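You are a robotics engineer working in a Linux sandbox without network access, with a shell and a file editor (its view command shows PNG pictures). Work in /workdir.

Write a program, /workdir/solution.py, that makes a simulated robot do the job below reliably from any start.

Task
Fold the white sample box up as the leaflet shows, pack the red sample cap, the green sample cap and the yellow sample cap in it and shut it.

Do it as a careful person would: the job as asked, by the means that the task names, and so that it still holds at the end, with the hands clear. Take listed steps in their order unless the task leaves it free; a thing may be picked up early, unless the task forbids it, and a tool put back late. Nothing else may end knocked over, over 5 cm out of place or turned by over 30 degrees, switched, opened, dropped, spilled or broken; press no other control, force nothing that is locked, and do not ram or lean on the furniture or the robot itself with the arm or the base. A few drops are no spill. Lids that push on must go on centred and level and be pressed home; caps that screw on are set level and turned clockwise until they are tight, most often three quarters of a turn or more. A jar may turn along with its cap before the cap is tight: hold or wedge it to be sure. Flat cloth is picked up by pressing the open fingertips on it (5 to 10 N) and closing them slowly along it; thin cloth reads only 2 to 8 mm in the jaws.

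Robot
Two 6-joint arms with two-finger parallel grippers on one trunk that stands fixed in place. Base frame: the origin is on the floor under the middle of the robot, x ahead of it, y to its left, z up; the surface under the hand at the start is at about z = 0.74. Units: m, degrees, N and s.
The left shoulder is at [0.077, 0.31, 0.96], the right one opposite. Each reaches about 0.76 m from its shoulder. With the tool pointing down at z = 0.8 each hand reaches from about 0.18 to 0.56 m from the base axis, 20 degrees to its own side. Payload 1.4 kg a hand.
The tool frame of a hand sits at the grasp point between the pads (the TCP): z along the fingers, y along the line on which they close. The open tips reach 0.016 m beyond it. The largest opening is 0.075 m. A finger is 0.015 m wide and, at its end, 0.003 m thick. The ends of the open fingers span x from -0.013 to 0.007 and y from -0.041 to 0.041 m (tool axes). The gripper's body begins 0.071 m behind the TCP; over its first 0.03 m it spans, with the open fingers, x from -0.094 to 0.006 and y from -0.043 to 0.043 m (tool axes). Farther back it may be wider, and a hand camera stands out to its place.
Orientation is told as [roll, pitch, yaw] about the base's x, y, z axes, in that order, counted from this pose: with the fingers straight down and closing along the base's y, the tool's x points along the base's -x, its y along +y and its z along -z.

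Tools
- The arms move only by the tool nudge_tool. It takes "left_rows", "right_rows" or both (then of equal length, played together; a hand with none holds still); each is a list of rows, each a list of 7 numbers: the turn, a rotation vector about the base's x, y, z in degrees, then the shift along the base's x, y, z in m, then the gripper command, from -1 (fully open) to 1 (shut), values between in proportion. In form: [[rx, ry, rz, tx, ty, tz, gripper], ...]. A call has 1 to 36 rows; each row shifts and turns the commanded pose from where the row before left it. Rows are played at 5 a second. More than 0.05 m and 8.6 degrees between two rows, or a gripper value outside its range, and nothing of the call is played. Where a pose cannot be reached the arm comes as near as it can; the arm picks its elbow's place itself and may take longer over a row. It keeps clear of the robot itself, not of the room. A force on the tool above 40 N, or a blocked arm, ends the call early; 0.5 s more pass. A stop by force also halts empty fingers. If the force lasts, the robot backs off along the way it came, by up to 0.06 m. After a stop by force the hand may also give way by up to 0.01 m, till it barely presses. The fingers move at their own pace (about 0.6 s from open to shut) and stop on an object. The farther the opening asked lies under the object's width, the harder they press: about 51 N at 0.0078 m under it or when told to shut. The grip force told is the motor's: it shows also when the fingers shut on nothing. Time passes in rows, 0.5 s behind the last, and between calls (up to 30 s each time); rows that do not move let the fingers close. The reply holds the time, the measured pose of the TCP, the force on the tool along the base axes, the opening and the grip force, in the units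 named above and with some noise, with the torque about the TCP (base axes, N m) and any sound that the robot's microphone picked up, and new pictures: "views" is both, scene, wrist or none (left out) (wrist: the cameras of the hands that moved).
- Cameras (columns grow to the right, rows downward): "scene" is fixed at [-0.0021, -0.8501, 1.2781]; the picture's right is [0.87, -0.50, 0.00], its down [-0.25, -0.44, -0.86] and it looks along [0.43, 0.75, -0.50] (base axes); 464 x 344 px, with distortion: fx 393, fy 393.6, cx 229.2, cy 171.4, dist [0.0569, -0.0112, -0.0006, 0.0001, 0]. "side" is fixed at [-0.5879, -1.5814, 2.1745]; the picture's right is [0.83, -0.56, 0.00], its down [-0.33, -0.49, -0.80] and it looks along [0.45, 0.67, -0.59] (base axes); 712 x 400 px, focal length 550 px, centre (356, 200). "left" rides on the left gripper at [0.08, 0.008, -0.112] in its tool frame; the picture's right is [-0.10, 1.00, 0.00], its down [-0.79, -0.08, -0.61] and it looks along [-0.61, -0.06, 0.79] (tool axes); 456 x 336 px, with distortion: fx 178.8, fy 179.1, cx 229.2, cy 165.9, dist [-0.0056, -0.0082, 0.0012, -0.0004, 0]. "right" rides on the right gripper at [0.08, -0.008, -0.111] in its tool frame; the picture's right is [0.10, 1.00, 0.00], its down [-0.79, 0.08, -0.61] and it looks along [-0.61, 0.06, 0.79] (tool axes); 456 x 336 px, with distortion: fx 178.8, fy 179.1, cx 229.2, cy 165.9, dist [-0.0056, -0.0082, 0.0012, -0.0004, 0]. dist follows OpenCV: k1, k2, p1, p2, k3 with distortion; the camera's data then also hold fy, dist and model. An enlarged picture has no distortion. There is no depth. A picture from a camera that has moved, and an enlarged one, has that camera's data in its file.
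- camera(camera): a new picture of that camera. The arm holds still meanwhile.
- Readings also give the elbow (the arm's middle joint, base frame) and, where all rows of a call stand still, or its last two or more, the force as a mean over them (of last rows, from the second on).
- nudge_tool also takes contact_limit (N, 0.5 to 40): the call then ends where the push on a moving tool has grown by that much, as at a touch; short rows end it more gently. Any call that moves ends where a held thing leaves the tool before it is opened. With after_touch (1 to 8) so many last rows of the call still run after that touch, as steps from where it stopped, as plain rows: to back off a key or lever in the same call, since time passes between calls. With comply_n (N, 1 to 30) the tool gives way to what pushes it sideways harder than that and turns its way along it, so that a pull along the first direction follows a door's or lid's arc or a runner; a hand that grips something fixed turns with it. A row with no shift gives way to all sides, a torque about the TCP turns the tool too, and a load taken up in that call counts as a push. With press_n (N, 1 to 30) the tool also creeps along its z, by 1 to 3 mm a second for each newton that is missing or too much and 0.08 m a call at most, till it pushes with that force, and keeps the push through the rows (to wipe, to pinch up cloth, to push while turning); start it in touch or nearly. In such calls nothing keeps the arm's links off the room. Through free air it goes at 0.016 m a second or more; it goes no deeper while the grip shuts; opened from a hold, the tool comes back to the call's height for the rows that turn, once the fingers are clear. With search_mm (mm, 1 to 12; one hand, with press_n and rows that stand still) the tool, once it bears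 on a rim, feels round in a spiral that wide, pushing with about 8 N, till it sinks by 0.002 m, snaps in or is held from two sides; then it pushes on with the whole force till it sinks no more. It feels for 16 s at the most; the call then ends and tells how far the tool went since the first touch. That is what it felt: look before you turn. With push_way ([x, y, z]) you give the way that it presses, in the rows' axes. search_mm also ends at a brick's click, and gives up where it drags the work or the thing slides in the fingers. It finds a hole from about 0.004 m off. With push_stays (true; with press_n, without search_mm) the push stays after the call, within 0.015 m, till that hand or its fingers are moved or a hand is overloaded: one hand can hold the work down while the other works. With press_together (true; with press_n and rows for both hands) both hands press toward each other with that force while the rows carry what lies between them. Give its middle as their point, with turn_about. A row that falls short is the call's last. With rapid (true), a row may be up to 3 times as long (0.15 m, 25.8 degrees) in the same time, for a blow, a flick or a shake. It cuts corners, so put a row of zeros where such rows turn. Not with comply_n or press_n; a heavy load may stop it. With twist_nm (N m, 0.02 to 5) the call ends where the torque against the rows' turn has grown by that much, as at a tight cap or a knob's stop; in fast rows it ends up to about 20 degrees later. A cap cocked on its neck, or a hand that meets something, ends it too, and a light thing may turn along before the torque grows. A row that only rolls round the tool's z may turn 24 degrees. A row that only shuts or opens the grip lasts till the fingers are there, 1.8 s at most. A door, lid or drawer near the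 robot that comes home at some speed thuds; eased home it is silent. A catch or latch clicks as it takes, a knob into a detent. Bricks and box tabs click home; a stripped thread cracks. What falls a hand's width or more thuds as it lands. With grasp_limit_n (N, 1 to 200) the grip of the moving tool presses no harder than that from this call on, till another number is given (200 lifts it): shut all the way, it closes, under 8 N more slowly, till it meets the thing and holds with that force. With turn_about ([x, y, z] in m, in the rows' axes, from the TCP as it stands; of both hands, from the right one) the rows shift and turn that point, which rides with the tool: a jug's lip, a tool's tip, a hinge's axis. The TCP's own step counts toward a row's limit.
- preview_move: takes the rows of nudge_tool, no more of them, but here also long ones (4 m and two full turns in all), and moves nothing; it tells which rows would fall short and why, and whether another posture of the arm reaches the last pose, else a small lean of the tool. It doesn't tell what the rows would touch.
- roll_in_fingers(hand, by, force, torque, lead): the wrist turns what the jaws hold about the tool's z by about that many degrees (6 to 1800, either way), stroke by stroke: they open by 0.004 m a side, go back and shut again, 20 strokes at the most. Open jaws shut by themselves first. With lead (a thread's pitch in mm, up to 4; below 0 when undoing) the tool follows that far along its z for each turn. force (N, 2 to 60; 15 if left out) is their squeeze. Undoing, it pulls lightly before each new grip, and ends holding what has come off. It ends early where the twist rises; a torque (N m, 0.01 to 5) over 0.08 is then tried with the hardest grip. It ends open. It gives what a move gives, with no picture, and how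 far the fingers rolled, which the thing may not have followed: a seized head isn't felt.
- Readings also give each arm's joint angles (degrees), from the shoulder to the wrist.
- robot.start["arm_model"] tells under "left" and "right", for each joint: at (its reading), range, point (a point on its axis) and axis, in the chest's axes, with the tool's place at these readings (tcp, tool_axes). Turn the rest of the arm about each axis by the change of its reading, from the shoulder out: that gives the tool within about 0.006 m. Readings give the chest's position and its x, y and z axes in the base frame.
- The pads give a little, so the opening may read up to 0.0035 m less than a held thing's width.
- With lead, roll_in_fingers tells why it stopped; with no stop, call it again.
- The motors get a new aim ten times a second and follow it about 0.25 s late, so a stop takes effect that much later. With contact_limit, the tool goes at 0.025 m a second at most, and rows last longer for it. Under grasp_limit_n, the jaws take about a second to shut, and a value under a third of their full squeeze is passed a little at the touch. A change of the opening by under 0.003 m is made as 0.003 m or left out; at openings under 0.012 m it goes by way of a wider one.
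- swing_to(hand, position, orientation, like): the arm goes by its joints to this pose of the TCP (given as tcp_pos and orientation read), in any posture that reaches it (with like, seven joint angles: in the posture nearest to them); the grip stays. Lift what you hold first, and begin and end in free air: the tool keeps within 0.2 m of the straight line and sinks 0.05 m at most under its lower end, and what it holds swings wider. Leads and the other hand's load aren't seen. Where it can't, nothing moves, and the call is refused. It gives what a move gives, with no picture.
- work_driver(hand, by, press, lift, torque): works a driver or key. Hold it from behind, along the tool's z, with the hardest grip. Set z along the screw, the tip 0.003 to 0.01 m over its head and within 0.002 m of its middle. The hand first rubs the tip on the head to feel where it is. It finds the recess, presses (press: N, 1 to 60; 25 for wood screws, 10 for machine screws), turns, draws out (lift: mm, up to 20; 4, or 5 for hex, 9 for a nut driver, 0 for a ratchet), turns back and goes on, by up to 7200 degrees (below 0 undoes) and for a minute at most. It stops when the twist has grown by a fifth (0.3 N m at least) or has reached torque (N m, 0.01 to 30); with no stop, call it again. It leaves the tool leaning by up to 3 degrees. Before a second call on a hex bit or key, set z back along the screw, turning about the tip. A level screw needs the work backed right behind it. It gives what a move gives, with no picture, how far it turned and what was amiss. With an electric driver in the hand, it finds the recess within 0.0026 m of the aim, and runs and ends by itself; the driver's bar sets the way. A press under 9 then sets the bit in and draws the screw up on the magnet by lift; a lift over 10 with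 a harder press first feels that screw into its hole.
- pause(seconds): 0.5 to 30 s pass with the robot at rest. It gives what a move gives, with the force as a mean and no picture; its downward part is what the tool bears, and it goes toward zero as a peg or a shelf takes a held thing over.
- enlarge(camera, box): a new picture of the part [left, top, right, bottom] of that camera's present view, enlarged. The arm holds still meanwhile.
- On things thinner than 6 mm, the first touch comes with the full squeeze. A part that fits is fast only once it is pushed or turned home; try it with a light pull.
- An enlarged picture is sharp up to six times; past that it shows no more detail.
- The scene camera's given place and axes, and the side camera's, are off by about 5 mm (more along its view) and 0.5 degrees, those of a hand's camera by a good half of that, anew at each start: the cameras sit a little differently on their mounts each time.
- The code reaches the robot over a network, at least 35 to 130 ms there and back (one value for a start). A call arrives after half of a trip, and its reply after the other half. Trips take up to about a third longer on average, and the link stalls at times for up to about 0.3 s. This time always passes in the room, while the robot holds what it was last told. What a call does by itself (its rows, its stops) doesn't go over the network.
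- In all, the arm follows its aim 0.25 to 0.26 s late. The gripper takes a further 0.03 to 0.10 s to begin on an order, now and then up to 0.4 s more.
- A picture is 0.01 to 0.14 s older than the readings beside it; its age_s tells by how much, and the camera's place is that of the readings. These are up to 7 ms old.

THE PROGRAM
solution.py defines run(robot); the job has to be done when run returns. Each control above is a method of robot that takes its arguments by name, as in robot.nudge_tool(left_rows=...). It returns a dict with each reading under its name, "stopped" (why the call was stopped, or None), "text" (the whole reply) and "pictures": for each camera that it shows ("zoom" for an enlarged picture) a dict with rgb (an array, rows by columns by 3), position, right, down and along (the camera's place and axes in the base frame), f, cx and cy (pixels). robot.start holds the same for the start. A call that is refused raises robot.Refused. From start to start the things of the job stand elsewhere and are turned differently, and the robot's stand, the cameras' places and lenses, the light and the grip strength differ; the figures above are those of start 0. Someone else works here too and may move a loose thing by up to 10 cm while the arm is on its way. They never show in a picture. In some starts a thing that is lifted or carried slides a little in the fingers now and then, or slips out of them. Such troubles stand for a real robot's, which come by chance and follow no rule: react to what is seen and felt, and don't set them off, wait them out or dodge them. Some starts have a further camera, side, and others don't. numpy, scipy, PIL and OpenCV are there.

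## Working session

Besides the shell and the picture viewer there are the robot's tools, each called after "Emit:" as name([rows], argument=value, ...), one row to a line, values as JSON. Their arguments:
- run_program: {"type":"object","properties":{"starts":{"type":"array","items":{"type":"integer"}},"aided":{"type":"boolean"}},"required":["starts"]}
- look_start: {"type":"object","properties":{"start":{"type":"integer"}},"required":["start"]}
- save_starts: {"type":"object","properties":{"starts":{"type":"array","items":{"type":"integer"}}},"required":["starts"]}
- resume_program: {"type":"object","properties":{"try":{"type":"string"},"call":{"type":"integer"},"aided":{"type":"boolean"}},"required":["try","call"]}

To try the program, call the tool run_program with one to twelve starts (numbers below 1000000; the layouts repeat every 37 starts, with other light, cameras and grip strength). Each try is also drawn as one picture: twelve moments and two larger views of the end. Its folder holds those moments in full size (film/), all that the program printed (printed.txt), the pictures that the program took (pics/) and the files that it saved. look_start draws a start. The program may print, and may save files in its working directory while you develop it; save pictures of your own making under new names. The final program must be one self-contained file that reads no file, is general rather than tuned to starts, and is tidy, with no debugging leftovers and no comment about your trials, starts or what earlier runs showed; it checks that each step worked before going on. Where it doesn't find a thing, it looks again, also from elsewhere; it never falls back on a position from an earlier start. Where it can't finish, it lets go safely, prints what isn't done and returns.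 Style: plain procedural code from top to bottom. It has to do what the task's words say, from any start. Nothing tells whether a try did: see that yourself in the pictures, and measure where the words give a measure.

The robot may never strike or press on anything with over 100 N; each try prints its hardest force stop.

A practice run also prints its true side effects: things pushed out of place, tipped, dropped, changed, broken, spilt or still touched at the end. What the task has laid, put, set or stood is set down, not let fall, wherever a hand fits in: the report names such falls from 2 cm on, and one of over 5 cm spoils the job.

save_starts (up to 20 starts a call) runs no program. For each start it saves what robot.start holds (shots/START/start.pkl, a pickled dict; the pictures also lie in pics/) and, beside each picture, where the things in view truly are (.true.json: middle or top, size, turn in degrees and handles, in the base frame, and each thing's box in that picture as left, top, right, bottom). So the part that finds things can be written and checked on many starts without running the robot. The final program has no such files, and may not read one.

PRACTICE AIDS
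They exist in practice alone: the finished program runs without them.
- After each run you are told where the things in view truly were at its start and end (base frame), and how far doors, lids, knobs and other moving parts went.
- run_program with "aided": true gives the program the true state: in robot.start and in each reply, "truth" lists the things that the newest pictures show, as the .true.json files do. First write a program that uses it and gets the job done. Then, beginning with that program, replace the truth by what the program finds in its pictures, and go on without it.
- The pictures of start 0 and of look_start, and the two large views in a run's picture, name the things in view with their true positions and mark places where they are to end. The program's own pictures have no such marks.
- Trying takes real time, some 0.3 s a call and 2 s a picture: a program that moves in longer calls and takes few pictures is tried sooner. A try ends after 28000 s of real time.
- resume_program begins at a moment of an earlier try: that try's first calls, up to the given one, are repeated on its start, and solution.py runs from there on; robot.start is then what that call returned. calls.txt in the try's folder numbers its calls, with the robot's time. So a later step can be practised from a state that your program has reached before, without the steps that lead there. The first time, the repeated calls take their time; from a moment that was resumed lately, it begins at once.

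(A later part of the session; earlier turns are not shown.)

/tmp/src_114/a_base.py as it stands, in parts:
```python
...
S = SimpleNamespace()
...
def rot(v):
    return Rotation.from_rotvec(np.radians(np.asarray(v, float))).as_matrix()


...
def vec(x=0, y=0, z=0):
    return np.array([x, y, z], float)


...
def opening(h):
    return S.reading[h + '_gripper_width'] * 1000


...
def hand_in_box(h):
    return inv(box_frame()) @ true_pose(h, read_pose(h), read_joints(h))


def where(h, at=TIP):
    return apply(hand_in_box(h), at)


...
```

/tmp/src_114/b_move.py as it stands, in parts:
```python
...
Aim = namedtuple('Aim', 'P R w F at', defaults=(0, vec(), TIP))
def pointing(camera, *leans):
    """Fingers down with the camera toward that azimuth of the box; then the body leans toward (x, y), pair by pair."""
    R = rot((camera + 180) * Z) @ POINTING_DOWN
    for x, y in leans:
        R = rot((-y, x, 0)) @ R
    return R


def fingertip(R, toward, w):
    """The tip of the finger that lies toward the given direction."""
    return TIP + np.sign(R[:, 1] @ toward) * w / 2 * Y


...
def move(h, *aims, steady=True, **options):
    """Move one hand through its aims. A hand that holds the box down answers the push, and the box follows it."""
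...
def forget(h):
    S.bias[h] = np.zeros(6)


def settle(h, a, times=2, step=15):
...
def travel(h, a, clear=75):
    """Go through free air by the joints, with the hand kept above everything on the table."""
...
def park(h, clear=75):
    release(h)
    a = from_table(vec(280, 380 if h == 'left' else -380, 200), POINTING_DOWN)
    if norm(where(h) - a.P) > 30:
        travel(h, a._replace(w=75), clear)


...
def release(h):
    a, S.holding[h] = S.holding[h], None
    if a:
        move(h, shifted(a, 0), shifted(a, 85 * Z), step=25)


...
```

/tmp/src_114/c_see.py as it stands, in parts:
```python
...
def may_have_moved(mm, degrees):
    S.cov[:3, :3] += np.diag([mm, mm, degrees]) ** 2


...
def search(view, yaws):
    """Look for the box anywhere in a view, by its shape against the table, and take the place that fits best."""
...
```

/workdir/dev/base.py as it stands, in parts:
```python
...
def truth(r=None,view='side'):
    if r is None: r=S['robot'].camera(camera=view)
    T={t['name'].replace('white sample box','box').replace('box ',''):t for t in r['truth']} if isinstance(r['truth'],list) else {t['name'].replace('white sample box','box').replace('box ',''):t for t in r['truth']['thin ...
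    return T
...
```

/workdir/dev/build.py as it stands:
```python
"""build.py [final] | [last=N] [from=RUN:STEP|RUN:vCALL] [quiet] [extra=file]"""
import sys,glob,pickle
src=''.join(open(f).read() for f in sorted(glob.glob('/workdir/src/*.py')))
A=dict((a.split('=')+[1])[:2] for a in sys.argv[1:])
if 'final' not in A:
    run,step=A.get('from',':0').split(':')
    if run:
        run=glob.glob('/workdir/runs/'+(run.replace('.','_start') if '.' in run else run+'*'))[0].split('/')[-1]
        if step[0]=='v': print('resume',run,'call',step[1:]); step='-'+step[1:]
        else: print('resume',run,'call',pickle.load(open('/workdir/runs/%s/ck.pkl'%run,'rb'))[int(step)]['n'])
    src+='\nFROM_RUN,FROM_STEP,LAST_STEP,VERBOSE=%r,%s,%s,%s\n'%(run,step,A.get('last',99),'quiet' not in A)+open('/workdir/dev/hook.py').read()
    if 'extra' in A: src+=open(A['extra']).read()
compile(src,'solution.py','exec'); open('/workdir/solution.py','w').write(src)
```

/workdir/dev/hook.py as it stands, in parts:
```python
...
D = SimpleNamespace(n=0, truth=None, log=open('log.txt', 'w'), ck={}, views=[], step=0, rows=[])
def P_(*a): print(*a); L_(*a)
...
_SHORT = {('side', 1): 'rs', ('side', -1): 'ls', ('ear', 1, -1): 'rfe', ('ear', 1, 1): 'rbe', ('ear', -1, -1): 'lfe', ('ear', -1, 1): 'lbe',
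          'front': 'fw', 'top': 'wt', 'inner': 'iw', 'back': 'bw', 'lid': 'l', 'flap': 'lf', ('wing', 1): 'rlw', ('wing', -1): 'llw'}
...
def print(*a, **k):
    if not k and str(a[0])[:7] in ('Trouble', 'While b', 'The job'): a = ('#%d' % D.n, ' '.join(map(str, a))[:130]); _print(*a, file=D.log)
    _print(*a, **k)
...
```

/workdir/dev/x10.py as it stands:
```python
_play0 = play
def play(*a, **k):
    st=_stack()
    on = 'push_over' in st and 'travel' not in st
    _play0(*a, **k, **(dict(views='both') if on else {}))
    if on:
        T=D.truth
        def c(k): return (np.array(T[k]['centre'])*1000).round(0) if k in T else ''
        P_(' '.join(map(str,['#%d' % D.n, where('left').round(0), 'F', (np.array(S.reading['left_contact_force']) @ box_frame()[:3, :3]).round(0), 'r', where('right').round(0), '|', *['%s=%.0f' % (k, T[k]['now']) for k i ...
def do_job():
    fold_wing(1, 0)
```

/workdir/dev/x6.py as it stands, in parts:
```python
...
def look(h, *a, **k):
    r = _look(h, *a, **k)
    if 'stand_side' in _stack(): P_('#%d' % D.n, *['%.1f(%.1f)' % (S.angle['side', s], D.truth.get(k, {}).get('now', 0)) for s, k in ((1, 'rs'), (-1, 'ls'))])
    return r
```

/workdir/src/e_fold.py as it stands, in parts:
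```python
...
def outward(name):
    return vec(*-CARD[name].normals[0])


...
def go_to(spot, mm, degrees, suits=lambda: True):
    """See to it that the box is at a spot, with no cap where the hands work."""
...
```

```bash
cd /workdir; cat src/d_table.py; python3 dev/build.py from=114.26:18 quiet extra=dev/x10.py
```

```text
# ---------------------------------------------------------------- the table, and moving things about on it

LEANS, FAR_LEANS = (-8, 0, 7, 13, 19, 25), (31, 37, 41, 44, 47, 50, 52, 54, 57, 60, 64, 68)


def overlook(h, y, far=False):
    a = from_table(vec(410, y, 190), pointing(180, (-22, 0))) if far else from_table(vec(270, y, 205), POINTING_DOWN)
    travel(h, a._replace(w=75))
    return take_view(h)


def find_box(views):
    """Fit the box in the views where it was last known, or else wherever it is."""
    may_have_moved(12, 4)
    for yaws in (None, np.arange(0, 360, 5)):
        for view in views:
            if absorb(view) if yaws is None else search(view, yaws):
                return sum(absorb(v) for v in views if v is not view) + 1
    return 0


def placed(polygons, B):
    return draw([apply(B, P) for P in polygons], GRID[0, 0], GRID.shape[:2]) > 0


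def near(point, mm):
    return norm(GRID - point[:2], axis=-1) < mm


def value_at(image, P):
    return sample(image, (P[..., :2] - GRID[0, 0])[..., ::-1] / CELL)


def distance_to(mask):
    return cv2.distanceTransform((mask == 0).astype(np.uint8), cv2.DIST_L2, 5) * CELL


def see_caps(views):
    """Take each cap's place from the view that shows it best; the colours that were seen."""
    seen = []
    for colour in COLOURS:
        middle, share = max((find_cap(view, colour) for view in views), key=lambda found: found[1])
        if share > 0.45:
            S.caps[colour] = middle
            seen.append(colour)
    return seen


def survey():
    """Find the box, the caps, the table's edges and where it is bare."""
    views = [make_view(h, S.robot.start['pictures'][h]) for h in HANDS[::-1]]
    for far in (False, True):
        views += [overlook(h, y, far) for h, y in (('left', 330), ('right', -80), ('right', -330), ('left', 80))]
        if not find_box(views):
            continue
        card = placed(card_corners(S.angle), box_frame())
        bare = grown(card, 10) | (sum(from_above(view, view.brown) for view in views) > 0.5)
        bare = cv2.morphologyEx(bare.astype(np.uint8), cv2.MORPH_OPEN, np.ones((3, 3), np.uint8))
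        labels = cv2.connectedComponents(bare)[1]
        S.bare = labels == np.median(labels[card])
        front_face = np.median(GRID_X[S.bare.argmax(0)][S.bare.sum(0) > 30])
        S.edge = front_face + 10 + 0.12 * max(front_face - 190, 0)
        S.right_end = np.median(GRID_Y[S.bare.argmax(1)][S.bare.sum(1) > 100])
        if len(see_caps(views)) == len(COLOURS):
            break
    else:
        raise Failed('the box and the three caps were not all found')
    for middle in S.caps.values():
        S.bare |= near(middle, 52) & (GRID[..., 0] > S.edge)
    things = ~S.bare & (np.abs(GRID[..., 0] - S.edge - 160) < 145) & (GRID[..., 1] > 100)
    things = cv2.morphologyEx(things.astype(np.uint8), cv2.MORPH_OPEN, np.ones((5, 5), np.uint8))
    choose_spots(GRID_Y[things.any(0).argmax()])


def choose_spots(left_end):
    """Where the box is worked on. The near side lies either well on the table or well over its edge."""
    x = max(402, S.edge + 168) if S.edge < 258 else max(385, S.edge + 78)
    y = np.clip(S.right_end + 375, -175, -125)
    S.tray_spot, S.front_spot, S.packing_spot = vec(x, y, 180), vec(x, -115, 180), vec(x, -15, 180)
    S.lid_spot = vec(x, np.clip(left_end - 190, -15, 30), 180)


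def is_at(spot, mm, degrees):
    return norm(S.estimate[:2] - spot[:2]) < mm and abs(wrap(S.estimate[2] - spot[2])) < degrees


def between(a, b, t):
    """A pose of the card on its way from a to b, turning about its middle."""
    middle = 80 * Y
    yaw = a[2] + t * wrap(b[2] - a[2])
    p = (1 - t) * apply(flat_frame(*a), middle) + t * apply(flat_frame(*b), middle) - rot(yaw * Z) @ middle
    return vec(*p[:2], yaw)


def stations(goal):
    """The poses by which the card gets to a goal; a wide turn is made over the table's front edge."""
    start = S.estimate[:3].copy()
    turn = wrap(goal[2] - start[2])
    if abs(turn) < 60:
        return [start, goal]
    pivot = vec(max(310, S.edge + 65), -170)
    yaws = start[2] + np.linspace(0, turn, int(abs(turn) / 40) + 2)[:-1]
    return [start] + [vec(*(pivot - rot(yaw * Z) @ (80 * Y))[:2], yaw) for yaw in yaws] + [goal]


def needed_room():
    """Where no cap's middle may be: on the card's way to the spot for folding, and where the hands work there."""
    poses = stations(S.tray_spot)
    room = np.zeros(GRID.shape[:2], bool)
    for a, b in zip(poses, poses[1:]):
        for t in np.linspace(0, 1, 8):
            room |= placed(card_corners(S.angle), flat_frame(*between(a, b, t)))
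    lanes = [np.array([(-x, y, 0), (x, y, 0), (x, 400, 0), (-x, 400, 0)]) for x, y in ((205, -200), (130, -262))]
    return grown(room, CAP_RADIUS + 15) | placed(lanes, flat_frame(*S.front_spot))


def from_shoulder(h, P):
    return norm(P[..., :2] - S.arm[h].points[0][:2], axis=-1)


def toward_shoulder(h, P, turn=0, lean=0):
    """An orientation in the base frame with the camera toward the shoulder, turned from there, leaning its way."""
    d = S.arm[h].points[0][:2] - P[:2]
    return rot((np.degrees(np.arctan2(d[1], d[0])) + turn) * Z) @ pointing(0, (lean, 0))


def drag_points(a, b):
    """A point of the card for each hand that lies flat on the table and within reach at both poses."""
    F = panel_frames(S.angle)
    P = np.array([(x, y, 3) for x in np.arange(-120, 121, 20) for y in np.arange(-180, 341, 20)], float)
    flat = [(P[:, :2] @ p.normals.T < p.offsets - 8).all(1) for n, p in CARD.items() if F[n][2, 2] > 0.998]
    P = P[np.any(flat, 0)]
    if len(flat) < len(CARD):
        P = P[(np.abs(P[:, 0]) < 25) & (np.abs(np.abs(P[:, 1]) - 91) > 45)]
    ends = np.array([apply(flat_frame(*pose), P) for pose in (a, b)])
    off = ((ends[..., 0] < S.edge + 25) | (ends[..., 1] < S.right_end + 25)).any(0)
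    cost = {}
    for h in HANDS:
        far = from_shoulder(h, ends)
        cost[h] = (np.maximum(far - 470, 0) + 2 * np.maximum(260 - far, 0)).max(0) + 1000 * (off | (far > 640).any(0))
    apart = norm(P[:, None] - P, axis=-1)
    beside = (ends[:, :, None, 1] - ends[:, None, :, 1]).min(0)
    total = (cost['left'][:, None] + cost['right'] + 0.3 * np.maximum(330 - apart, 0)
             + 3 * np.maximum(180 - apart, 0) + 3 * np.maximum(130 - beside, 0))
    i, j = np.unravel_index(total.argmin(), total.shape)
    if total[i, j] > 500:
        raise Failed('the hands cannot reach the card to move it')
    return {'left': P[i], 'right': P[j]}


def drag(goal, force=7):
    """Slide the card over the table under a fingertip of each hand."""
    points, poses = drag_points(S.estimate[:3], goal), {}
    for h in HANDS:
        release(h)
    for h, P in points.items():
        ends = np.array([apply(flat_frame(*pose), P) for pose in (S.estimate[:3], goal)])
        lean = np.interp(from_shoulder(h, ends).max(), [440, 640], [0, 32])
        poses[h] = toward_shoulder(h, ends.mean(0), 0, lean)
    for h in HANDS[::-1]:
        hold(h, points[h], box_frame()[:3, :3].T @ poses[h], force)
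    start, goals = S.estimate[:3].copy(), {h: [] for h in HANDS}
    ways = {h: apply(flat_frame(*goal), P) - apply(flat_frame(*start), P) for h, P in points.items()}
    for t in np.linspace(0, 1, int(max(map(norm, ways.values())) / 10) + 2):
        S.estimate[:3] = between(start, goal, t)
        B = box_frame()[:3, :3].T
        for h in HANDS:
            S.holding[h] = Aim(points[h], B @ poses[h], F=force * (0.35 * B @ unit(ways[h]) - Z))
            goals[h].append(command(h, S.holding[h]))
    may_have_moved(8, 2)
    play(goals, wait=1)
    for h in HANDS:
        learn(h, S.holding[h], 0.8)
    play({h: [command(h, S.holding[h])] for h in HANDS}, step=6, wait=1)
    for h in HANDS:
        forget(h)
    aims, S.holding = S.holding, dict.fromkeys(HANDS)
    for part in (lambda a: a._replace(F=-force * Z), lambda a: shifted(a, 0), lambda a: shifted(a, 90 * Z)):
        play({h: [command(h, part(a))] for h, a in aims.items()})
    look('right')


def carry(goal):
    """Slide the folded tray by its front wall."""
    park('right')
    release('left')
    for lean in range(10, 31, 4):
        a = Aim(vec(0, -88.3, 30), pointing(0, (lean, -3)), 36)
        if in_reach('left', shifted(a, 60 * Z)) and in_reach('left', a):
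            break
    travel('left', shifted(a, 60 * Z))
    look('left')
    settle('left', shifted(a, 40 * Z))
    move('left', a, wait=1)
    a = a._replace(w=0)
    move('left', a, wait=5, grasp_limit_n=20)
    if not 4 < opening('left') < 16:
        raise Mishap('the front wall is not in the jaws')
    start, goals = S.estimate[:3].copy(), []
    for t in np.linspace(0, 1, 8)[1:]:
        S.estimate[:3] = start + t * vec(*(goal - start)[:2], wrap(goal[2] - start[2]))
        goals.append(command('left', a._replace(F=-Z)))
    may_have_moved(5, 3)
    play({'left': goals}, step=15, wait=1)
    settle('left', a)
    a = a._replace(w=36)
    move('left', a, wait=3, grasp_limit_n=200)
    move('left', shifted(a, 70 * Z))
    look('left')


def obstacles(but):
    """Distances to all that stands on the table but one cap, and to what is taller than a cap."""
    tall = cv2.morphologyEx((~S.bare & (GRID[..., 0] > S.edge + 10)).astype(np.uint8), cv2.MORPH_OPEN, np.ones((3, 3), np.uint8))
    tall = (tall > 0) | placed([P for P in card_corners(S.angle) if P[:, 2].max() > 25], box_frame())
    caps = [near(middle, CAP_RADIUS) for colour, middle in S.caps.items() if colour != but]
    return distance_to(np.any(caps + [tall], 0)), distance_to(tall)


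def cap_grip(colour, middle, floor, lean):
    """The aim round a cap at that place with the most room for the hand, and that room.

    The camera under the hand allows no more than MOST_LEAN; for what is asked beyond, the cap is taken short of its middle.
    """
    low, tall = obstacles(colour)
    best, most = None, -np.inf
    short, lean = max(lean - MOST_LEAN, 0), min(lean, MOST_LEAN)
    for turn in sorted(range(-110, 111, 10), key=abs):
        R = toward_shoulder('left', middle, turn, lean)
        a = from_table(vec(*middle, floor + 7 + (lean / 16) ** 2) + short * unit(R[:, 0] * [1, 1, 0]), R)
        P = apply(wanted_pose(a), np.vstack([finger_points(72), CAMERA_BODY])) - S.estimate[3] * Z
        room = min(value_at(low, P[P[:, 2] < 32]).min(), value_at(tall, P[P[:, 2] < 64]).min(), trunk_gap(a) - 22, 22)
        room -= 2 * max(5 - room, 0) + abs(turn) / 15
        if room > most and all(in_reach('left', shifted(a, z * Z), 33 if lean < 44 else 28) for z in (0, 75)):
            best, most = a, room
    return best, most


def best_lean(colour, goal, floor, leans):
    """A cap is taken and set down with the same lean, so that it stays level. None if no lean reaches both places."""
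    rooms = [sum(cap_grip(colour, *place, lean)[1] for place in ((S.caps[colour], 0), (goal, floor)))
             - abs(lean - 8) / 5 - 2 * max(lean - 44, 0) for lean in leans]
    return leans[np.argmax(rooms)] if np.isfinite(max(rooms)) else None


def see_cap(colour, a):
    """Where a cap is now, seen with the left hand from this aim or else from above the table."""
    travel('left', a)
    if colour in see_caps([take_view('left')]):
        return S.caps[colour]
    for y, far in ((S.caps[colour][1], False), (300, False), (60, True), (260, True), (-60, False)):
        if colour in see_caps([overlook('left', np.clip(y, -60, 380), far)]):
            return S.caps[colour]
    raise Mishap('the %s cap is nowhere to be seen' % colour)


def take_cap(colour, place, leans):
    """Bring the hand over a cap until the cap is seen where the hand is, and grip it. Gives the hand's lean."""
    park('right')
    release('left')
    for _ in range(5):
        planned, lean = S.caps[colour], best_lean(colour, *place(), leans)
        if lean is None:
            return None
        a = cap_grip(colour, planned, 0, lean)[0]._replace(w=75)
        seen = see_cap(colour, shifted(a, 70 * Z))
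        if norm(seen - planned) < 12:
            a = shifted(a, box_frame()[:3, :3].T @ vec(*(seen - planned)))
            settle('left', shifted(a, 32 * Z))
            see_caps([take_view('left')])
            if norm(S.caps[colour] - seen) < 7:
                break
    else:
        raise Mishap('the %s cap is not where it was seen' % colour)
    move('left', a, step=10, wait=1)
    move('left', a._replace(w=0), wait=6, grasp_limit_n=12)
    if not holds_cap():
        raise Mishap('the %s cap is not in the jaws' % colour)
    return lean


def holds_cap():
    return 46 < opening('left') < 63 and S.sent['left'][1] == 0


def bring_cap(colour, goal, floor, lean, height):
    """Carry the cap in the left hand at that height to above a place; gives the aim for setting it down."""
    a = cap_grip(colour, goal, floor, lean)[0]
    if a is None:
        raise Mishap('the place for the %s cap is out of reach' % colour)
    travel('left', shifted(a, height * Z), clear=height)
    return a


def move_cap(colour, place, height, leans, into_box=False):
    """Move a cap to the place that `place()` gives. After a mishap on the way it is put back. False if out of reach."""
    lean = take_cap(colour, place, leans)
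    if lean is None:
        return False
    here, origin = Aim(where('left'), hand_in_box('left')[:3, :3]), S.caps[colour]
    goal, floor = place()
    try:
        move('left', shifted(here, height * Z), step=15)
        a = bring_cap(colour, goal, floor, lean, height)
        if into_box:
            look('left')
            before, goal = goal, place()[0]
            if norm(goal - before) > 20:
                raise Mishap('the box has been moved')
            a = bring_cap(colour, goal, floor, lean, height)
    except Mishap:
        S.caps[colour] = origin
        if holds_cap():
            set_down(bring_cap(colour, origin, 0, lean, height), height)
        raise
    S.caps[colour] = goal
    set_down(a, height)
    return True


def set_down(a, height):
    settle('left', shifted(a, max(32, height - 25) * Z))
    settle('left', shifted(a, 8 * Z), times=1, step=10)
    move('left', a._replace(F=-Z), step=4, wait=1)
    a = a._replace(w=70)
    move('left', a, wait=3, grasp_limit_n=200)
    move('left', shifted(a, 75 * Z), step=15)
    glance('left')


def caps_in_the_way():
    room = needed_room()
    return [colour for colour, middle in S.caps.items() if value_at(room, middle) > 0.5]


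def put_aside(colour):
    def place():
        gap = np.minimum(obstacles(colour)[0], GRID[..., 0] - S.edge + 15) - CAP_RADIUS
        far = from_shoulder('left', GRID)
        cost = (0.1 * norm(GRID - S.caps[colour], axis=-1) - np.minimum(gap, 35) + 10 * np.maximum(12 - gap, 0)
                + 0.5 * np.maximum(far - 480, 0) + np.maximum(270 - far, 0) + 1000 * (grown(needed_room(), 12) | ~S.bare))
        if cost.min() > 200:
            raise Failed('there is no room to put the %s cap aside' % colour)
        return GRID[np.unravel_index(cost.argmin(), cost.shape)], 0

    if not move_cap(colour, place, 40, LEANS + FAR_LEANS):
        raise Mishap('the %s cap is out of reach' % colour)
resume 114_start26 call 555
```

Emit:
resume_program(try="114_start26", call=555, aided=true)

```text
start 26: the program ran to its end; ended at 965 s after 49 calls; force stops 0; side effects: none; picture: runs/122_start26/film.png
truly, at the start (base frame, m): white sample box middle [0.449, -0.278, 0.741], turned -159.0 degrees; red sample cap middle [0.521, 0.199, 0.753], turned -162.0 degrees; white sample box inside top [0.45, -0.28, 0.743], turned -159.0 degrees; green sample cap middle [0.481, 0.02, 0.753], turned -83.0 degrees; yellow sample cap middle [0.613, 0.172, 0.753], turned 26.0 degrees; white sample box right front ear middle [0.302, -0.209, 0.741], turned to -0.0 degrees (shut 90.0, open 0.0); white sample box inner wall middle [0.386, -0.115, 0.741], turned to 0.0 degrees (shut 90.0, open 0.0); white sample box wall top middle [0.396, -0.142, 0.741], turned to -0.0 degrees (shut 90.0, open 0.0); white paste jar middle [0.335, 0.465, 0.759], turned -90.0 degrees; white sample box front wall middle [0.406, -0.169, 0.741], turned to -0.0 degrees (shut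 90.0, open 0.0); purple paste jar middle [0.335, 0.295, 0.759], turned -90.0 degrees; white sample box right side middle [0.345, -0.319, 0.741], turned to 0.0 degrees (shut 90.0, open 0.0); white sample box left front ear middle [0.511, -0.128, 0.741], turned to -0.0 degrees (shut 90.0, open 0.0); white sample box left side middle [0.554, -0.237, 0.741], turned to 0.0 degrees (shut 90.0, open 0.0); teal box middle [0.52, 0.38, 0.767], turned -90.0 degrees; white sample box right back ear middle [0.388, -0.428, 0.741], turned to 0.0 degrees (shut 90.0, open 0.0)
truly, at the end (base frame, m): white sample box middle [0.396, 0.027, 0.741], turned -180.0 degrees; red sample cap middle [0.394, -0.014, 0.756], turned 112.0 degrees; white sample box inside top [0.396, 0.025, 0.743], turned -180.0 degrees; green sample cap middle [0.429, 0.048, 0.756], turned -28.0 degrees; yellow sample cap middle [0.354, 0.05, 0.756], turned 34.0 degrees; white sample box right lid wing middle [0.316, -0.206, 0.761], turned to 95.1 degrees (shut 90.0, open 0.0); white sample box lid flap middle [0.397, -0.31, 0.742], turned to 0.3 degrees (shut 90.0, open 0.0); white sample box lid middle [0.397, -0.202, 0.741], turned to 0.0 degrees (shut 90.0, open 0.0); white sample box right back ear middle [0.339, -0.06, 0.766], turned to 92.4 degrees (shut 90.0, open 0.0); white sample box back wall middle [0.397, -0.09, 0.741], turned to -0.0 degrees (shut 90.0, open 0.0); white sample box left lid wing middle [0.499, -0.205, 0.742], turned to 0.1 degrees (shut 90.0, open 0.0); white sample box left back ear middle [0.454, -0.064, 0.766], turned to 84.2 degrees (shut 90.0, open 0.0); white sample box right side middle [0.31, 0.027, 0.767], turned to 91.3 degrees (shut 90.0, open 0.0); white sample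 box left side middle [0.482, 0.027, 0.767], turned to 91.2 degrees (shut 90.0, open 0.0); white sample box right front ear middle [0.34, 0.115, 0.766], turned to 89.6 degrees (shut 90.0, open 0.0); white sample box wall top middle [0.396, 0.116, 0.793], turned to 82.4 degrees (shut 90.0, open 0.0)
truly, parts that move: white sample box right front ear turns from 90 (shut) to 0 (open) degrees: -0 at the start, -0 to 89.6 on the way, 89.6 at the end; white sample box inner wall turns from 90 (shut) to 0 (open) degrees: 0 at the start, 0 to 97.8 on the way, 96.7 at the end; white sample box wall top turns from 90 (shut) to 0 (open) degrees: -0 at the start, -0 to 82.9 on the way, 82.4 at the end; white sample box front wall turns from 90 (shut) to 0 (open) degrees: -0 at the start, -0 to 89.6 on the way, 89.5 at the end; white sample box right side turns from 90 (shut) to 0 (open) degrees: 0 at the start, 0 to 91.3 on the way, 91.3 at the end; white sample box left front ear turns from 90 (shut) to 0 (open) degrees: -0 at the start, -0 to -0 on the way, -0 at the end; white sample box left side turns from 90 (shut) to 0 (open) degrees: 0 at the start, 0 to 91.2 on the way, 91.2 at the end; white sample box right back ear turns from 90 (shut) to 0 (open) degrees: 0 at the start, 0 to 92.5 on the way, 92.4 at the end
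#584 [ 98 209 24] F [-1 1 1] r [ -1 294 -1] | rlw=0 llw=0 l=-0 bw=-0 [396 27 742] -180.0 [ 295 -206 741]
#585 [ 96 207 15] F [-0 -0 -0] r [ -1 294 -1] | rlw=0 llw=0 l=-0 bw=-0 [396 27 742] -180.0 [ 295 -206 741]
#586 [ 92 206 -5] F [-0 -0 0] r [ -1 294 -1] | rlw=0 llw=0 l=-0 bw=-0 [396 27 742] -180.0 [ 295 -206 741]
#587 [ 82 203 -4] F [ 4 -1 1] r [ 1 294 -2] | rlw=0 llw=0 l=-0 bw=-0 [396 27 742] -180.0 [ 295 -206 742]
#588 [ 75 203 23] F [ 5 1 -3] r [ -0 293 -2] | rlw=28 llw=0 l=-0 bw=-0 [396 27 742] -180.0 [ 297 -206 751]
#589 [ 70 204 28] F [ 5 -2 -2] r [ -3 293 -1] | rlw=38 llw=0 l=-0 bw=-0 [396 27 742] -180.0 [ 299 -206 754]
#590 [ 51 205 42] F [ 4 -3 0] r [ -1 293 -1] | rlw=75 llw=0 l=-0 bw=-0 [396 27 742] -180.0 [ 309 -206 761]
#591 [ 36 206 45] F [ 5 -1 0] r [ 1 293 -2] | rlw=98 llw=0 l=-0 bw=-0 [396 27 742] -180.0 [ 318 -206 761]
#592 [ 28 206 45] F [ 4 -1 2] r [ -1 294 -2] | rlw=110 llw=0 l=-0 bw=-0 [396 27 742] -180.0 [ 322 -206 760]
#593 [ 20 206 39] F [ 4 -2 3] r [ -2 294 -2] | rlw=127 llw=0 l=-0 bw=-0 [396 27 742] -180.0 [ 327 -206 757]
#594 [ 16 206 33] F [ 4 -2 4] r [ -2 294 -1] | rlw=140 llw=0 l=0 bw=-0 [396 27 742] -180.0 [ 330 -206 754]
#595 [ 12 207 26] F [ 1 -0 4] r [ -1 294 -1] | rlw=156 llw=0 l=0 bw=-0 [396 27 742] -180.0 [ 333 -206 750]
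#596 [ 10 206 16] F [-0 1 4] r [ -1 294 -1] | rlw=171 llw=0 l=0 bw=-0 [396 27 742] -180.0 [ 334 -206 745]
#598 [ 65 206 93] F [ 0 -1 0] r [ -1 294 -1] | rlw=95 llw=0 l=0 bw=-0 [396 27 742] -180.0 [ 316 -206 761]
The box is folded, packed and shut.
calls 604 clock 965.2
```

```bash
cd /workdir; cat dev/pin.py; ls runs | tail -40 | tr '\n' ' '; python3 dev/pin.py 114 2>&1 | head -120
```

```text
import pickle,glob,sys,re,numpy as np
for d in sorted(glob.glob('/workdir/runs/*')):
    n=d.split('/')[-1]
    if not any(n.startswith(p) for p in sys.argv[1:]): continue
    L=open(d+'/log.txt').read().split('\n'); out=[]; step=0; cur=[]; last=None
    for l in L:
        m=re.match(r'==== step (\d+)',l)
        if m: step=int(m[1])
        m=re.match(r'\s+#(\d+) (\S+) r \[(.*?)\] w(\d+)',l)
        if m and m[2].endswith('pinch'): cur.append(int(m[4]))
        if 'STOP' in l and 'pinch' in l: out.append('%d:STOP'%step); cur=[]
        m=re.match(r'#(\d+) SEE r \S*pinch/inspect',l)
        if m and len(cur)>3:
            k={3:'rs',4:'ls',7:'iw',18:'rlw',19:'llw',20:'lf'}.get(step,'?'); a=re.search(r' %s=(-?\d+)\??(?:\((-?\d+)\))?'%k,l)
            if step!=last: out.append('|%d:'%step); last=step
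            out.append('w%d>%s'%(cur[2],(a[2] or a[1]) if a else 0)); cur=[]
    print(n[4:].replace('start',''),*out)
098_start4 098_start8 099_start24 100_start24 101_start24 102_start24 103_start8 104_start8 105_start16 106_start16 107_start16 108_start16 109_start16 110_start11 110_start12 110_start15 110_start17 110_start2 110_start5 110_start6 110_start9 111_start2 112_start5 113_start5 114_start18 114_start19 114_start20 114_start21 114_start22 114_start23 114_start25 114_start26 115_start18 116_start18 117_start20 118_start20 119_start20 120_start20 121_start26 122_start26 18 |4: w66>0 w63>7 w53>12 |7: w69>0 w62>0 w65>0 w55>6 w68>10
19 |4: w68>14 |7: w70>5 w66>11 |19: w63>5 19:STOP |20: w75>18
20 |3: w64>12 |4: w67>14 w61>20 |7: w70>6 w68>13
21 |3: w66>0 w62>9 w60>14 |4: w66>3 w59>10 |7: w69>-1 w65>5 w63>7 w56>13 |18: w63>2 w63>2 w60>2 w54>2 w64>2 w59>2 w59>2 w56>2 w64>2 w64>2 w60>2 w56>2 w65>2 w64>2 w63>2 w58>2 w63>14 |19: w67>-1 w57>0 w54>0 w49>3 w62>13 |20: w66>14
22 |3: w66>12 |4: w68>6 w66>16 |7: w69>0 w64>5 w64>7 |18: w66>0 w64>2 w58>13 |19: w66>0 w57>13 |20: w65>15
23 |4: w67>12 |7: w70>-0 w68>1 w61>5
25 |4: w68>5 w60>15 |7: w69>5 w68>10 |19: w68>5 19:STOP |20: w75>16
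26 |4: w63>12 |7: w70>0 w63>0 w57>-1 w67>0 w70>0 w67>0 w57>5 w64>8 w67>12
```

```bash
cd /workdir; cat dev/lg.sh; grep -n "==== step 1[89]" runs/114_start21/log.txt; awk '/==== step 18/,/==== step 19/' runs/114_start21/log.txt | grep -E "pinch r|SEE r \S*pinch/inspect" | sed -E 's/fold_wing\/crease\///; s/ +/ /g; s/\. / /g; s/ rs=.*rlw/ rlw/' | cut -c1-90 | head -40; echo ...; awk '/==== step 18/,/==== step 19/' runs/114_start21/log.txt | grep -E "pinch r|SEE r \S*pinch/inspect" | sed -E 's/fold_wing\/crease\///; s/ +/ /g; s/\. / /g; s/ rs=.*rlw/ rlw/' | cut -c1-90 | tail -16
```

```text
#!/bin/bash
# lg.sh RUN[.START] from to [grep]: log lines between two call numbers
r=${1/./_start}; [[ $1 == *.* ]] || r="$r*"
awk -v a=$2 -v b=$3 '{ if (match($0,/#[0-9]+/)) n=substr($0,RSTART+1,RLENGTH-1)+0; if (n>=a && n<=b) print }' /workdir/runs/$r/log.txt | grep -E "${4:-.}" | sed -E 's/  */ /g; s/\. / /g; s/\.\]/]/g; s/\[ /[/g; s/-0([] ])/0\1/g; s/[a-z_]+\/([a-z_]+\/[a-z_]+\/[a-z_]+)/\1/; s/hand out of reach, approached as far as the a?//' | cut -c1-${W:-150}
777:==== step 18 call 621 a wing is up
1202:==== step 19 call 996 a wing is up
 #642 pinch r [ 96 276 2.] w74 F[2 0 4.]
 #643 pinch r [ 99 277 -0.] w74 F[-1 -1 20.]
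 #644 pinch r [ 98 277 -0.] w63 F[ 0 0 21.]
 #645 pinch r [ 80 276 6.] w25 F[-2 0 16.]
 #646 pinch r [103 276 20.] w75 F[ 0 -1 8.]
 #647 pinch r [155 276 83.] w75 F[-2 -1 0.]
#649 SEE r pinch/inspect/look/glance ok 143/0.96 box 400,32,179 (417,32,179) rlw=2
 #654 pinch r [ 97 277 3.] w75 F[1 0 6.]
 #655 pinch r [101 276 -0.] w75 F[-4 0 21.]
 #656 pinch r [100 277 -0.] w63 F[ 1 -1 22.]
 #657 pinch r [ 88 276 9.] w36 F[ 0 -1 16.]
 #658 pinch r [112 278 21.] w74 F[2 1 5.]
 #659 pinch r [157 276 85.] w75 F[-0 -1 0.]
#661 SEE r pinch/inspect/look/glance ok 153/0.96 box 397,30,178 (414,31,178) rlw=2
 #667 pinch r [ 96 277 3.] w75 F[ 2 -1 7.]
 #668 pinch r [101 277 0.] w74 F[-2 -0 23.]
 #669 pinch r [103 277 -0.] w60 F[ 1 -1 23.]
 #670 pinch r [ 89 276 8.] w32 F[-1 1 17.]
 #671 pinch r [108 277 20.] w74 F[-2 0 6.]
 #672 pinch r [162 277 85.] w75 F[-0 -0 0.]
#674 SEE r pinch/inspect/look/glance ok 139/0.97 box 394,30,177 (411,30,177) rlw=2
 #680 pinch r [ 95 277 4.] w75 F[ 1 -1 8.]
 #681 pinch r [100 277 1.] w74 F[-3 -0 22.]
 #682 pinch r [104 277 1.] w54 F[ 1 -0 22.]
 #683 pinch r [ 93 277 8.] w28 F[ 0 0 15.]
 #684 pinch r [115 276 21.] w75 F[ 1 -0 8.]
 #685 pinch r [165 277 85.] w75 F[-1 0 -1.]
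#687 SEE r pinch/inspect/look/glance ok 133/0.97 box 393,29,177 (410,29,176) rlw=2
 #723 pinch r [ 97 276 3.] w75 F[ 1 -1 3.]
 #724 pinch r [100 277 -0.] w75 F[ 2 -0 20.]
 #725 pinch r [ 98 277 0.] w64 F[ 2 0 20.]
 #726 pinch r [ 78 275 5.] w14 F[-1 0 16.]
 #727 pinch r [106 277 21.] w74 F[2 1 6.]
 #728 pinch r [154 276 86.] w75 F[-1 -0 1.]
#730 SEE r pinch/inspect/look/glance ok 154/0.96 box 400,31,180 (416,31,180) rlw=2
 #736 pinch r [ 95 277 3.] w75 F[ 1 -1 6.]
 #737 pinch r [101 277 -0.] w74 F[-4 0 19.]
 #738 pinch r [103 277 0.] w59 F[ 1 -1 21.]
 #739 pinch r [ 89 277 8.] w29 F[ 0 1 16.]
 #740 pinch r [110 277 21.] w74 F[-0 -1 8.]
...
 #907 pinch r [158 275 86.] w74 F[-1 -0 -1.]
#909 SEE r pinch/inspect/look/glance ok 149/0.96 box 394,29,177 (410,30,177) rlw=2
 #915 pinch r [ 96 276 4.] w74 F[ 1 1 13.]
 #916 pinch r [101 277 0.] w74 F[-2 -0 24.]
 #917 pinch r [105 278 -0.] w58 F[ 1 -0 25.]
 #918 pinch r [ 92 277 9.] w31 F[-0 -1 15.]
 #919 pinch r [113 276 21.] w75 F[-0 -0 6.]
 #920 pinch r [163 276 87.] w75 F[-1 1 -0.]
#922 SEE r pinch/inspect/look/glance ok 136/0.97 box 392,28,176 (408,29,177) rlw=2
 #958 pinch r [ 96 277 3.] w75 F[1 0 6.]
 #959 pinch r [ 99 277 1.] w75 F[ 1 -2 21.]
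 #960 pinch r [ 99 277 0.] w63 F[ 1 -1 20.]
 #961 pinch r [ 98 276 13.] w49 F[ 2 -1 14.]
 #962 pinch r [111 277 22.] w75 F[1 0 7.]
 #963 pinch r [155 275 85.] w75 F[-1 1 -1.]
#965 SEE r pinch/inspect/look/glance ok 146/0.98 box 400,30,180 (416,30,180) rlw=14
```

```bash
cd /workdir; cat > dev/pin2.py <<'E'
import glob,sys,re,numpy as np
G={3:(0,1,138),4:(0,-1,138),7:(1,-1,200),18:(0,1,125.5),19:(0,-1,125.5),20:(1,1,359)}
R={}
for d in sorted(glob.glob('/workdir/runs/*')):
    n=d.split('/')[-1]
    if not any(n.startswith(p) for p in sys.argv[1:]): continue
    step=0; cur=[]
    for l in open(d+'/log.txt').read().split('\n'):
        m=re.match(r'==== step (\d+)',l)
        if m: step=int(m[1])
        m=re.match(r'\s+#(\d+) (\S+) r \[(.*?)\] w(\d+) F\[(.*?)\]',l)
        if m and m[2].endswith('pinch'): cur.append((np.array(m[3].split(),float),int(m[4]),np.array(m[5].split(),float)))
        if 'STOP' in l and 'pinch' in l: cur=[]
        m=re.match(r'#(\d+) SEE r \S*pinch/inspect',l)
        if m and len(cur)>3 and step in G:
            k={3:'rs',4:'ls',7:'iw',18:'rlw',19:'llw',20:'lf'}[step]; a=re.search(r' %s=(-?\d+)\??(?:\((-?\d+)\))?'%k,l)
            i,s,e=G[step]
            o=[s*p[i]+w/2-e for p,w,F in cur[:3]]
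            R.setdefault(k,[]).append('%s:%.0f,%.0f,%.0f w%d,%d F%.0f>%s'%(n.split('start')[1],*o,cur[2][1],cur[3][1],cur[2][2][2],(a[2] or a[1]) if a else 0)); cur=[]
for k,v in R.items(): print(k,' | '.join(v))
E
python3 dev/pin2.py 110 114
```

```text
ls 11:4,3,2 w68,49 F22>11 | 12:2,1,-0 w67,33 F21>13 | 15:4,4,1 w66,42 F22>14 | 17:4,4,1 w64,46 F20>12 | 2:4,3,1 w64,52 F21>11 | 5:4,4,0 w66,39 F20>0 | 5:6,4,1 w60,46 F20>7 | 5:4,4,-2 w67,47 F19>16 | 6:4,4,1 w64,52 F19>10 | 9:4,4,-2 w67,54 F19>13 | 18:4,4,1 w66,41 F20>0 | 18:4,4,0 w63,33 F20>7 | 18:4,3,0 w53,48 F20>12 | 19:2,2,1 w68,56 F21>14 | 20:4,4,2 w67,22 F19>14 | 20:6,4,2 w61,51 F19>20 | 21:4,4,1 w66,25 F20>3 | 21:4,4,0 w59,46 F19>10 | 22:4,3,1 w68,40 F21>6 | 22:4,3,2 w66,52 F22>16 | 23:6,5,2 w67,52 F20>12 | 25:4,2,1 w68,10 F21>5 | 25:5,4,1 w60,48 F21>15 | 26:4,3,0 w63,13 F20>12
iw 11:6,6,3 w70,40 F21>5 | 11:4,6,2 w67,53 F19>6 | 12:6,6,1 w68,49 F20>3 | 12:4,5,3 w66,53 F22>5 | 12:4,4,1 w62,52 F20>9 | 15:6,5,2 w68,39 F18>-1 | 15:4,4,4 w65,46 F19>0 | 15:6,6,3 w60,54 F19>7 | 15:6,6,4 w57,53 F21>12 | 17:-229,4,4 w75,69 F19>0 | 17:4,6,3 w66,54 F19>2 | 17:5,6,2 w61,53 F18>5 | 2:4,4,1 w70,56 F20>7 | 2:5,5,2 w66,53 F20>10 | 5:4,2,1 w70,18 F20>0 | 5:6,6,2 w68,53 F20>1 | 5:4,6,4 w65,53 F19>5 | 6:6,6,2 w67,48 F20>2 | 6:4,5,3 w66,53 F20>5 | 6:6,6,4 w62,52 F19>8 | 9:4,6,3 w70,48 F20>-0 | 9:4,6,2 w64,54 F19>1 | 9:5,6,3 w60,53 F20>4 | 9:6,6,3 w52,51 F19>8 | 18:6,4,2 w69,42 F19>0 | 18:4,4,2 w62,39 F19>0 | 18:4,5,2 w65,25 F20>0 | 18:6,6,2 w55,54 F19>6 | 18:4,4,1 w68,49 F21>10 | 19:4,4,4 w70,48 F19>5 | 19:4,4,2 w66,53 F19>11 | 20:4,4,2 w70,55 F20>6 | 20:4,5,2 w68,56 F19>13 | 21:4,4,2 w69,34 F18>-1 | 21:5,6,2 w65,53 F19>5 | 21:6,8,4 w63,49 F18>7 | 21:6,6,2 w56,48 F18>13 | 22:6,4,2 w69,23 F22>0 | 22:4,4,2 w64,53 F21>5 | 22:4,4,3 w64,53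 F22>7 | 23:4,4,2 w70,49 F20>-0 | 23:4,5,3 w68,53 F20>1 | 23:6,7,4 w61,52 F21>5 | 25:4,5,2 w69,53 F21>5 | 25:4,4,2 w68,53 F21>10 | 26:4,4,2 w70,41 F19>0 | 26:4,4,2 w63,34 F20>0 | 26:6,6,2 w57,37 F20>-1 | 26:5,5,2 w67,35 F18>0 | 26:4,4,2 w70,39 F19>0 | 26:4,6,4 w67,40 F18>0 | 26:2,3,2 w57,53 F19>5 | 26:4,6,2 w64,51 F18>8 | 26:3,3,0 w67,48 F19>12
llw 11:6,6,2 w66,44 F19>5 | 11:5,4,3 w59,53 F20>15 | 12:4,4,2 w66,45 F20>5 | 12:4,4,2 w56,42 F22>15 | 15:6,4,2 w66,40 F22>0 | 15:6,6,4 w60,40 F20>15 | 17:3,2,2 w69,34 F19>-0 | 17:4,4,1 w59,48 F20>13 | 6:4,4,2 w67,35 F20>0 | 6:5,4,2 w62,36 F19>2 | 6:4,4,2 w51,40 F20>12 | 9:5,4,2 w66,39 F20>0 | 9:6,4,2 w61,52 F19>13 | 19:4,4,2 w63,6 F22>5 | 21:3,2,1 w67,36 F19>-1 | 21:5,6,2 w57,17 F18>0 | 21:4,4,2 w54,30 F19>0 | 21:6,6,2 w49,22 F19>3 | 21:3,3,0 w62,41 F20>13 | 22:4,2,0 w66,22 F22>0 | 22:4,4,1 w57,45 F21>13 | 25:3,2,0 w68,44 F21>5
lf 11:6,8,3 w66,51 F22>18 | 12:6,6,3 w66,57 F22>16 | 15:6,8,2 w66,56 F20>16 | 17:4,6,2 w68,55 F19>18 | 6:8,10,4 w63,46 F20>17 | 9:6,6,2 w67,54 F18>16 | 19:-64,6,8 w75,66 F20>18 | 21:6,8,2 w66,51 F19>14 | 22:6,8,2 w65,52 F22>15 | 25:-64,6,6 w75,67 F20>16
rs 12:8,12,6 w65,55 F23>12 | 17:8,12,4 w66,43 F20>10 | 2:10,12,2 w65,57 F22>13 | 20:9,11,2 w64,56 F22>12 | 21:8,10,4 w66,39 F20>0 | 21:8,12,5 w62,47 F20>9 | 21:8,12,6 w60,47 F23>14 | 22:8,10,4 w66,56 F24>12
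rlw 12:9,12,6 w65,43 F25>12 | 17:8,11,5 w65,32 F19>0 | 17:8,10,8 w62,39 F19>5 | 17:8,14,8 w58,48 F20>15 | 21:8,10,4 w63,25 F21>2 | 21:9,13,6 w63,36 F22>2 | 21:8,12,8 w60,32 F23>2 | 21:7,12,6 w54,28 F22>2 | 21:9,12,4 w64,14 F20>2 | 21:7,12,7 w59,29 F21>2 | 21:8,12,8 w59,25 F23>2 | 21:8,12,8 w56,26 F25>2 | 21:8,10,6 w64,39 F22>2 | 21:10,13,8 w64,34 F26>2 | 21:8,13,8 w60,28 F26>2 | 21:7,12,8 w56,22 F24>2 | 21:10,12,6 w65,40 F21>2 | 21:9,14,8 w64,39 F22>2 | 21:9,13,9 w63,25 F23>2 | 21:8,12,8 w58,31 F25>2 | 21:8,11,5 w63,49 F20>14 | 22:8,10,4 w66,36 F23>0 | 22:8,12,8 w64,39 F25>2 | 22:10,14,10 w58,49 F27>13
```

```bash
cd /workdir; cat > dev/x11.py <<'E'
def trial(name, C, L, tag, lean=10, level=-2.3, share=0.3, squeeze=14, pin=21, gap=6, tilts=(-1, 2, 5, 8), cam=90, keep=0., wait=7):
    h, d, w, R0 = 'right', outward(name), 75, pointing(cam, (0, lean))
    def aim(x, z, tilt, w, force=0, jaws=None, share=0.):
        R = rot(tilt * np.cross(d, Z)) @ R0
        tip = fingertip(R, -d, w)
        at = tip * [1, 1 - 2 * share, 1]
        return Aim(C + x * d + z * Z + R @ (at - tip), R, w if jaws is None else jaws, -force * Z, at)
    def st():
        T = hand_in_box(h); w = opening(h)
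        a, b = where(h, fingertip(R0, -d, w)), where(h, fingertip(R0, d, w))
        return 'w%.0f %.0f,%.0f dz%.1f g%.0f' % (w, (a - C) @ d, (b - C) @ d - L, (b - a)[2], S.reading['right_grasp_force'])
    x = L + gap - w
    travel(h, aim(x, 70, level, w)); look(h)
    settle(h, aim(x, 13, level, w), step=25)
    move(h, aim(x, 3, level, w, 2, share=0.5), step=3, wait=1)
    move(h, aim(x, 3, level, w, pin, share=share), wait=1); out = [st()]
    move(h, aim(x, 3, level, w, pin, 0, share), wait=wait, grasp_limit_n=squeeze); out.append(st())
    w = opening(h)
    x = (where(h, fingertip(R0, -d, w)) - C) @ d
    forget(h)
    for tilt in tilts:
        move(h, aim(x, 3, tilt, w, pin, 0, keep if tilt < 0 else 0), step=30, turn=5, wait=0, views='scene')
        out.append(st() + ' >%.0f' % D.truth[_SHORT[name]]['now'])
    move(h, aim(x, 3, tilt, 75, 6), step=40, wait=1)
    move(h, aim(x - 4, 12, tilt, 75), aim(x, 70, 0, 75), grasp_limit_n=200)
    may_have_moved(8, 3); forget(h)
    P_(tag, ' | '.join(out))
def do_job():
    name, C, L = ('wing', 1), vec(82, 276), 43.5
    go_to(S.lid_spot, 25, 8); park('left'); release('right')
    for tag, k in (('def', {}), ('def', {}), ('sq25', dict(squeeze=25)), ('sq8', dict(squeeze=8, wait=12)), ('lean0', dict(lean=0)), ('gap2', dict(gap=2)), ('share.1', dict(share=0.1)), ('lvl0', dict(level=0))):
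        trial(name, C, L, tag, **k)
E
python3 dev/build.py from=114.21:18 quiet extra=dev/x11.py
```

```text
resume 114_start21 call 621
```

Emit:
resume_program(try="114_start21", call=621, aided=true)

```text
start 21: the program ran to its end; ended at 1153 s after 129 calls; force stops 1, the hardest at 40 N; side effects: none; picture: runs/123_start21/film.png
truly, at the start (base frame, m): white sample box middle [0.387, -0.109, 0.741], turned 157.0 degrees; red sample cap middle [0.366, 0.214, 0.753], turned -6.0 degrees; white sample box inside top [0.386, -0.11, 0.743], turned 157.0 degrees; green sample cap middle [0.536, 0.247, 0.753], turned 112.0 degrees; yellow sample cap middle [0.267, 0.183, 0.753], turned 86.0 degrees; white sample box right side middle [0.283, -0.065, 0.741], turned to 0.0 degrees (shut 90.0, open 0.0); white sample box right back ear middle [0.238, -0.173, 0.741], turned to 0.0 degrees (shut 90.0, open 0.0); white sample box right front ear middle [0.329, 0.043, 0.741], turned to -0.0 degrees (shut 90.0, open 0.0); white sample box back wall middle [0.341, -0.217, 0.741], turned to -0.0 degrees (shut 90.0, open 0.0); white sample box front wall middle [0.432, 0.0, 0.741], turned to -0.0 degrees (shut 90.0, open 0.0); white sample box wall top middle [0.444, 0.026, 0.741], turned to -0.0 degrees (shut 90.0, open 0.0); white sample box inner wall middle [0.455, 0.052, 0.741], turned to 0.0 degrees (shut 90.0, open 0.0); white sample box right lid wing middle [0.202, -0.283, 0.741], turned to 0.0 degrees (shut 90.0, open 0.0); white sample box left side middle [0.49, -0.152, 0.741], turned to 0.0 degrees (shut 90.0, open 0.0); white sample box lid middle [0.298, -0.32, 0.741], turned to 0.0 degrees (shut 90.0, open 0.0); white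 sample box left back ear middle [0.445, -0.26, 0.741], turned to 0.0 degrees (shut 90.0, open 0.0)
truly, at the end (base frame, m): white sample box middle [0.41, 0.029, 0.742], turned 177.0 degrees; red sample cap middle [0.41, -0.011, 0.756], turned -68.0 degrees; white sample box inside top [0.41, 0.027, 0.743], turned 177.0 degrees; green sample cap middle [0.446, 0.048, 0.756], turned 139.0 degrees; yellow sample cap middle [0.378, 0.05, 0.756], turned 153.0 degrees; white sample box right lid wing middle [0.296, -0.198, 0.742], turned to 0.1 degrees (shut 90.0, open 0.0); white sample box lid middle [0.398, -0.2, 0.741], turned to 0.0 degrees (shut 90.0, open 0.0); white sample box lid flap middle [0.393, -0.307, 0.742], turned to 0.1 degrees (shut 90.0, open 0.0); purple paste jar middle [0.235, 0.395, 0.759], turned -90.0 degrees; white sample box right back ear middle [0.348, -0.055, 0.766], turned to 93.0 degrees (shut 90.0, open 0.0); white sample box back wall middle [0.404, -0.088, 0.742], turned to -0.0 degrees (shut 90.0, open 0.0); white sample box left lid wing middle [0.5, -0.209, 0.742], turned to 0.1 degrees (shut 90.0, open 0.0); white sample box left back ear middle [0.463, -0.062, 0.766], turned to 90.7 degrees (shut 90.0, open 0.0); teal box middle [0.42, 0.48, 0.767], turned -90.0 degrees; white paste jar middle [0.235, 0.565, 0.759], turned -90.0 degrees; white sample box right side middle [0.325, 0.034, 0.767], turned to 91.3 degrees (shut 90.0, open 0.0)
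truly, parts that move: white sample box right side turns from 90 (shut) to 0 (open) degrees: 0 at the start, 0 to 160.6 on the way, 91.3 at the end; white sample box right back ear turns from 90 (shut) to 0 (open) degrees: 0 at the start, -77.1 to 172 on the way, 93 at the end; white sample box right front ear turns from 90 (shut) to 0 (open) degrees: -0 at the start, -77.1 to 172 on the way, 89.6 at the end; white sample box back wall turns from 90 (shut) to 0 (open) degrees: -0 at the start, -6.4 to 1.6 on the way, -0 at the end; white sample box front wall turns from 90 (shut) to 0 (open) degrees: -0 at the start, -0.9 to 90.9 on the way, 89.5 at the end; white sample box wall top turns from 90 (shut) to 0 (open) degrees: -0 at the start, -0 to 93.4 on the way, 81.9 at the end; white sample box inner wall turns from 90 (shut) to 0 (open) degrees: 0 at the start, -1.2 to 104.1 on the way, 97.2 at the end; white sample box right lid wing turns from 90 (shut) to 0 (open) degrees: 0 at the start, 0 to 13.8 on the way, 0.1 at the end
def w75 -21,10 dz-1.6 g0 | w66 -18,5 dz-1.5 g9 | w66 -16,6 dz-1.3 g9 >0 | w63 -14,5 dz2.0 g8 >5 | w62 -13,5 dz5.0 g10 >9 | w60 -13,3 dz8.3 g10 >13
def w75 -20,11 dz-1.7 g0 | w63 -14,6 dz-1.4 g10 | w63 -13,7 dz-1.2 g10 >0 | w63 -13,6 dz1.4 g9 >4 | w62 -13,5 dz4.9 g10 >9 | w61 -13,4 dz7.8 g9 >13
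sq25 w75 -20,11 dz-1.5 g0 | w41 6,4 dz0.4 g21 | w35 14,5 dz-0.1 g22 >3 | w20 19,-5 dz0.8 g0 >0 | w6 19,-18 dz0.4 g4 >0 | w0 21,-23 dz0.0 g45 >0
sq8 w75 -20,11 dz-1.3 g0 | w63 -15,4 dz-1.5 g9 | w63 -14,5 dz-1.3 g9 >0 | w62 -15,4 dz1.6 g8 >4 | w62 -15,3 dz4.7 g7 >9 | w48 -14,-9 dz5.5 g0 >0
lean0 w75 -22,9 dz-2.2 g0 | w67 -19,4 dz-2.1 g11 | w67 -18,5 dz-1.4 g12 >0 | w67 -19,4 dz1.8 g10 >5 | w66 -19,4 dz5.1 g9 >10 | w54 -18,-8 dz6.0 g0 >0
gap2 w75 -24,7 dz-1.6 g0 | w68 -21,4 dz-1.5 g14 | w66 -16,6 dz-0.4 g8 >1 | w64 -16,4 dz2.3 g9 >5 | w63 -16,3 dz5.6 g9 >10 | w61 -15,2 dz8.8 g9 >14
share.1 w75 -18,13 dz-0.9 g0 | w64 -15,6 dz-1.2 g10 | w64 -16,5 dz-1.3 g10 >0 | w64 -16,4 dz1.4 g9 >4 | w62 -15,4 dz4.8 g10 >9 | w61 -14,3 dz7.8 g8 >13
lvl0 w74 -23,8 dz0.8 g0 | w67 -21,3 dz0.2 g12 | w65 -17,5 dz-0.4 g10 >0 | w65 -18,3 dz2.0 g10 >4 | w62 -16,2 dz5.5 g9 >9 | w36 -13,-21 dz4.0 g0 >0
The box is folded, packed and shut.
calls 750 clock 1153.3
```

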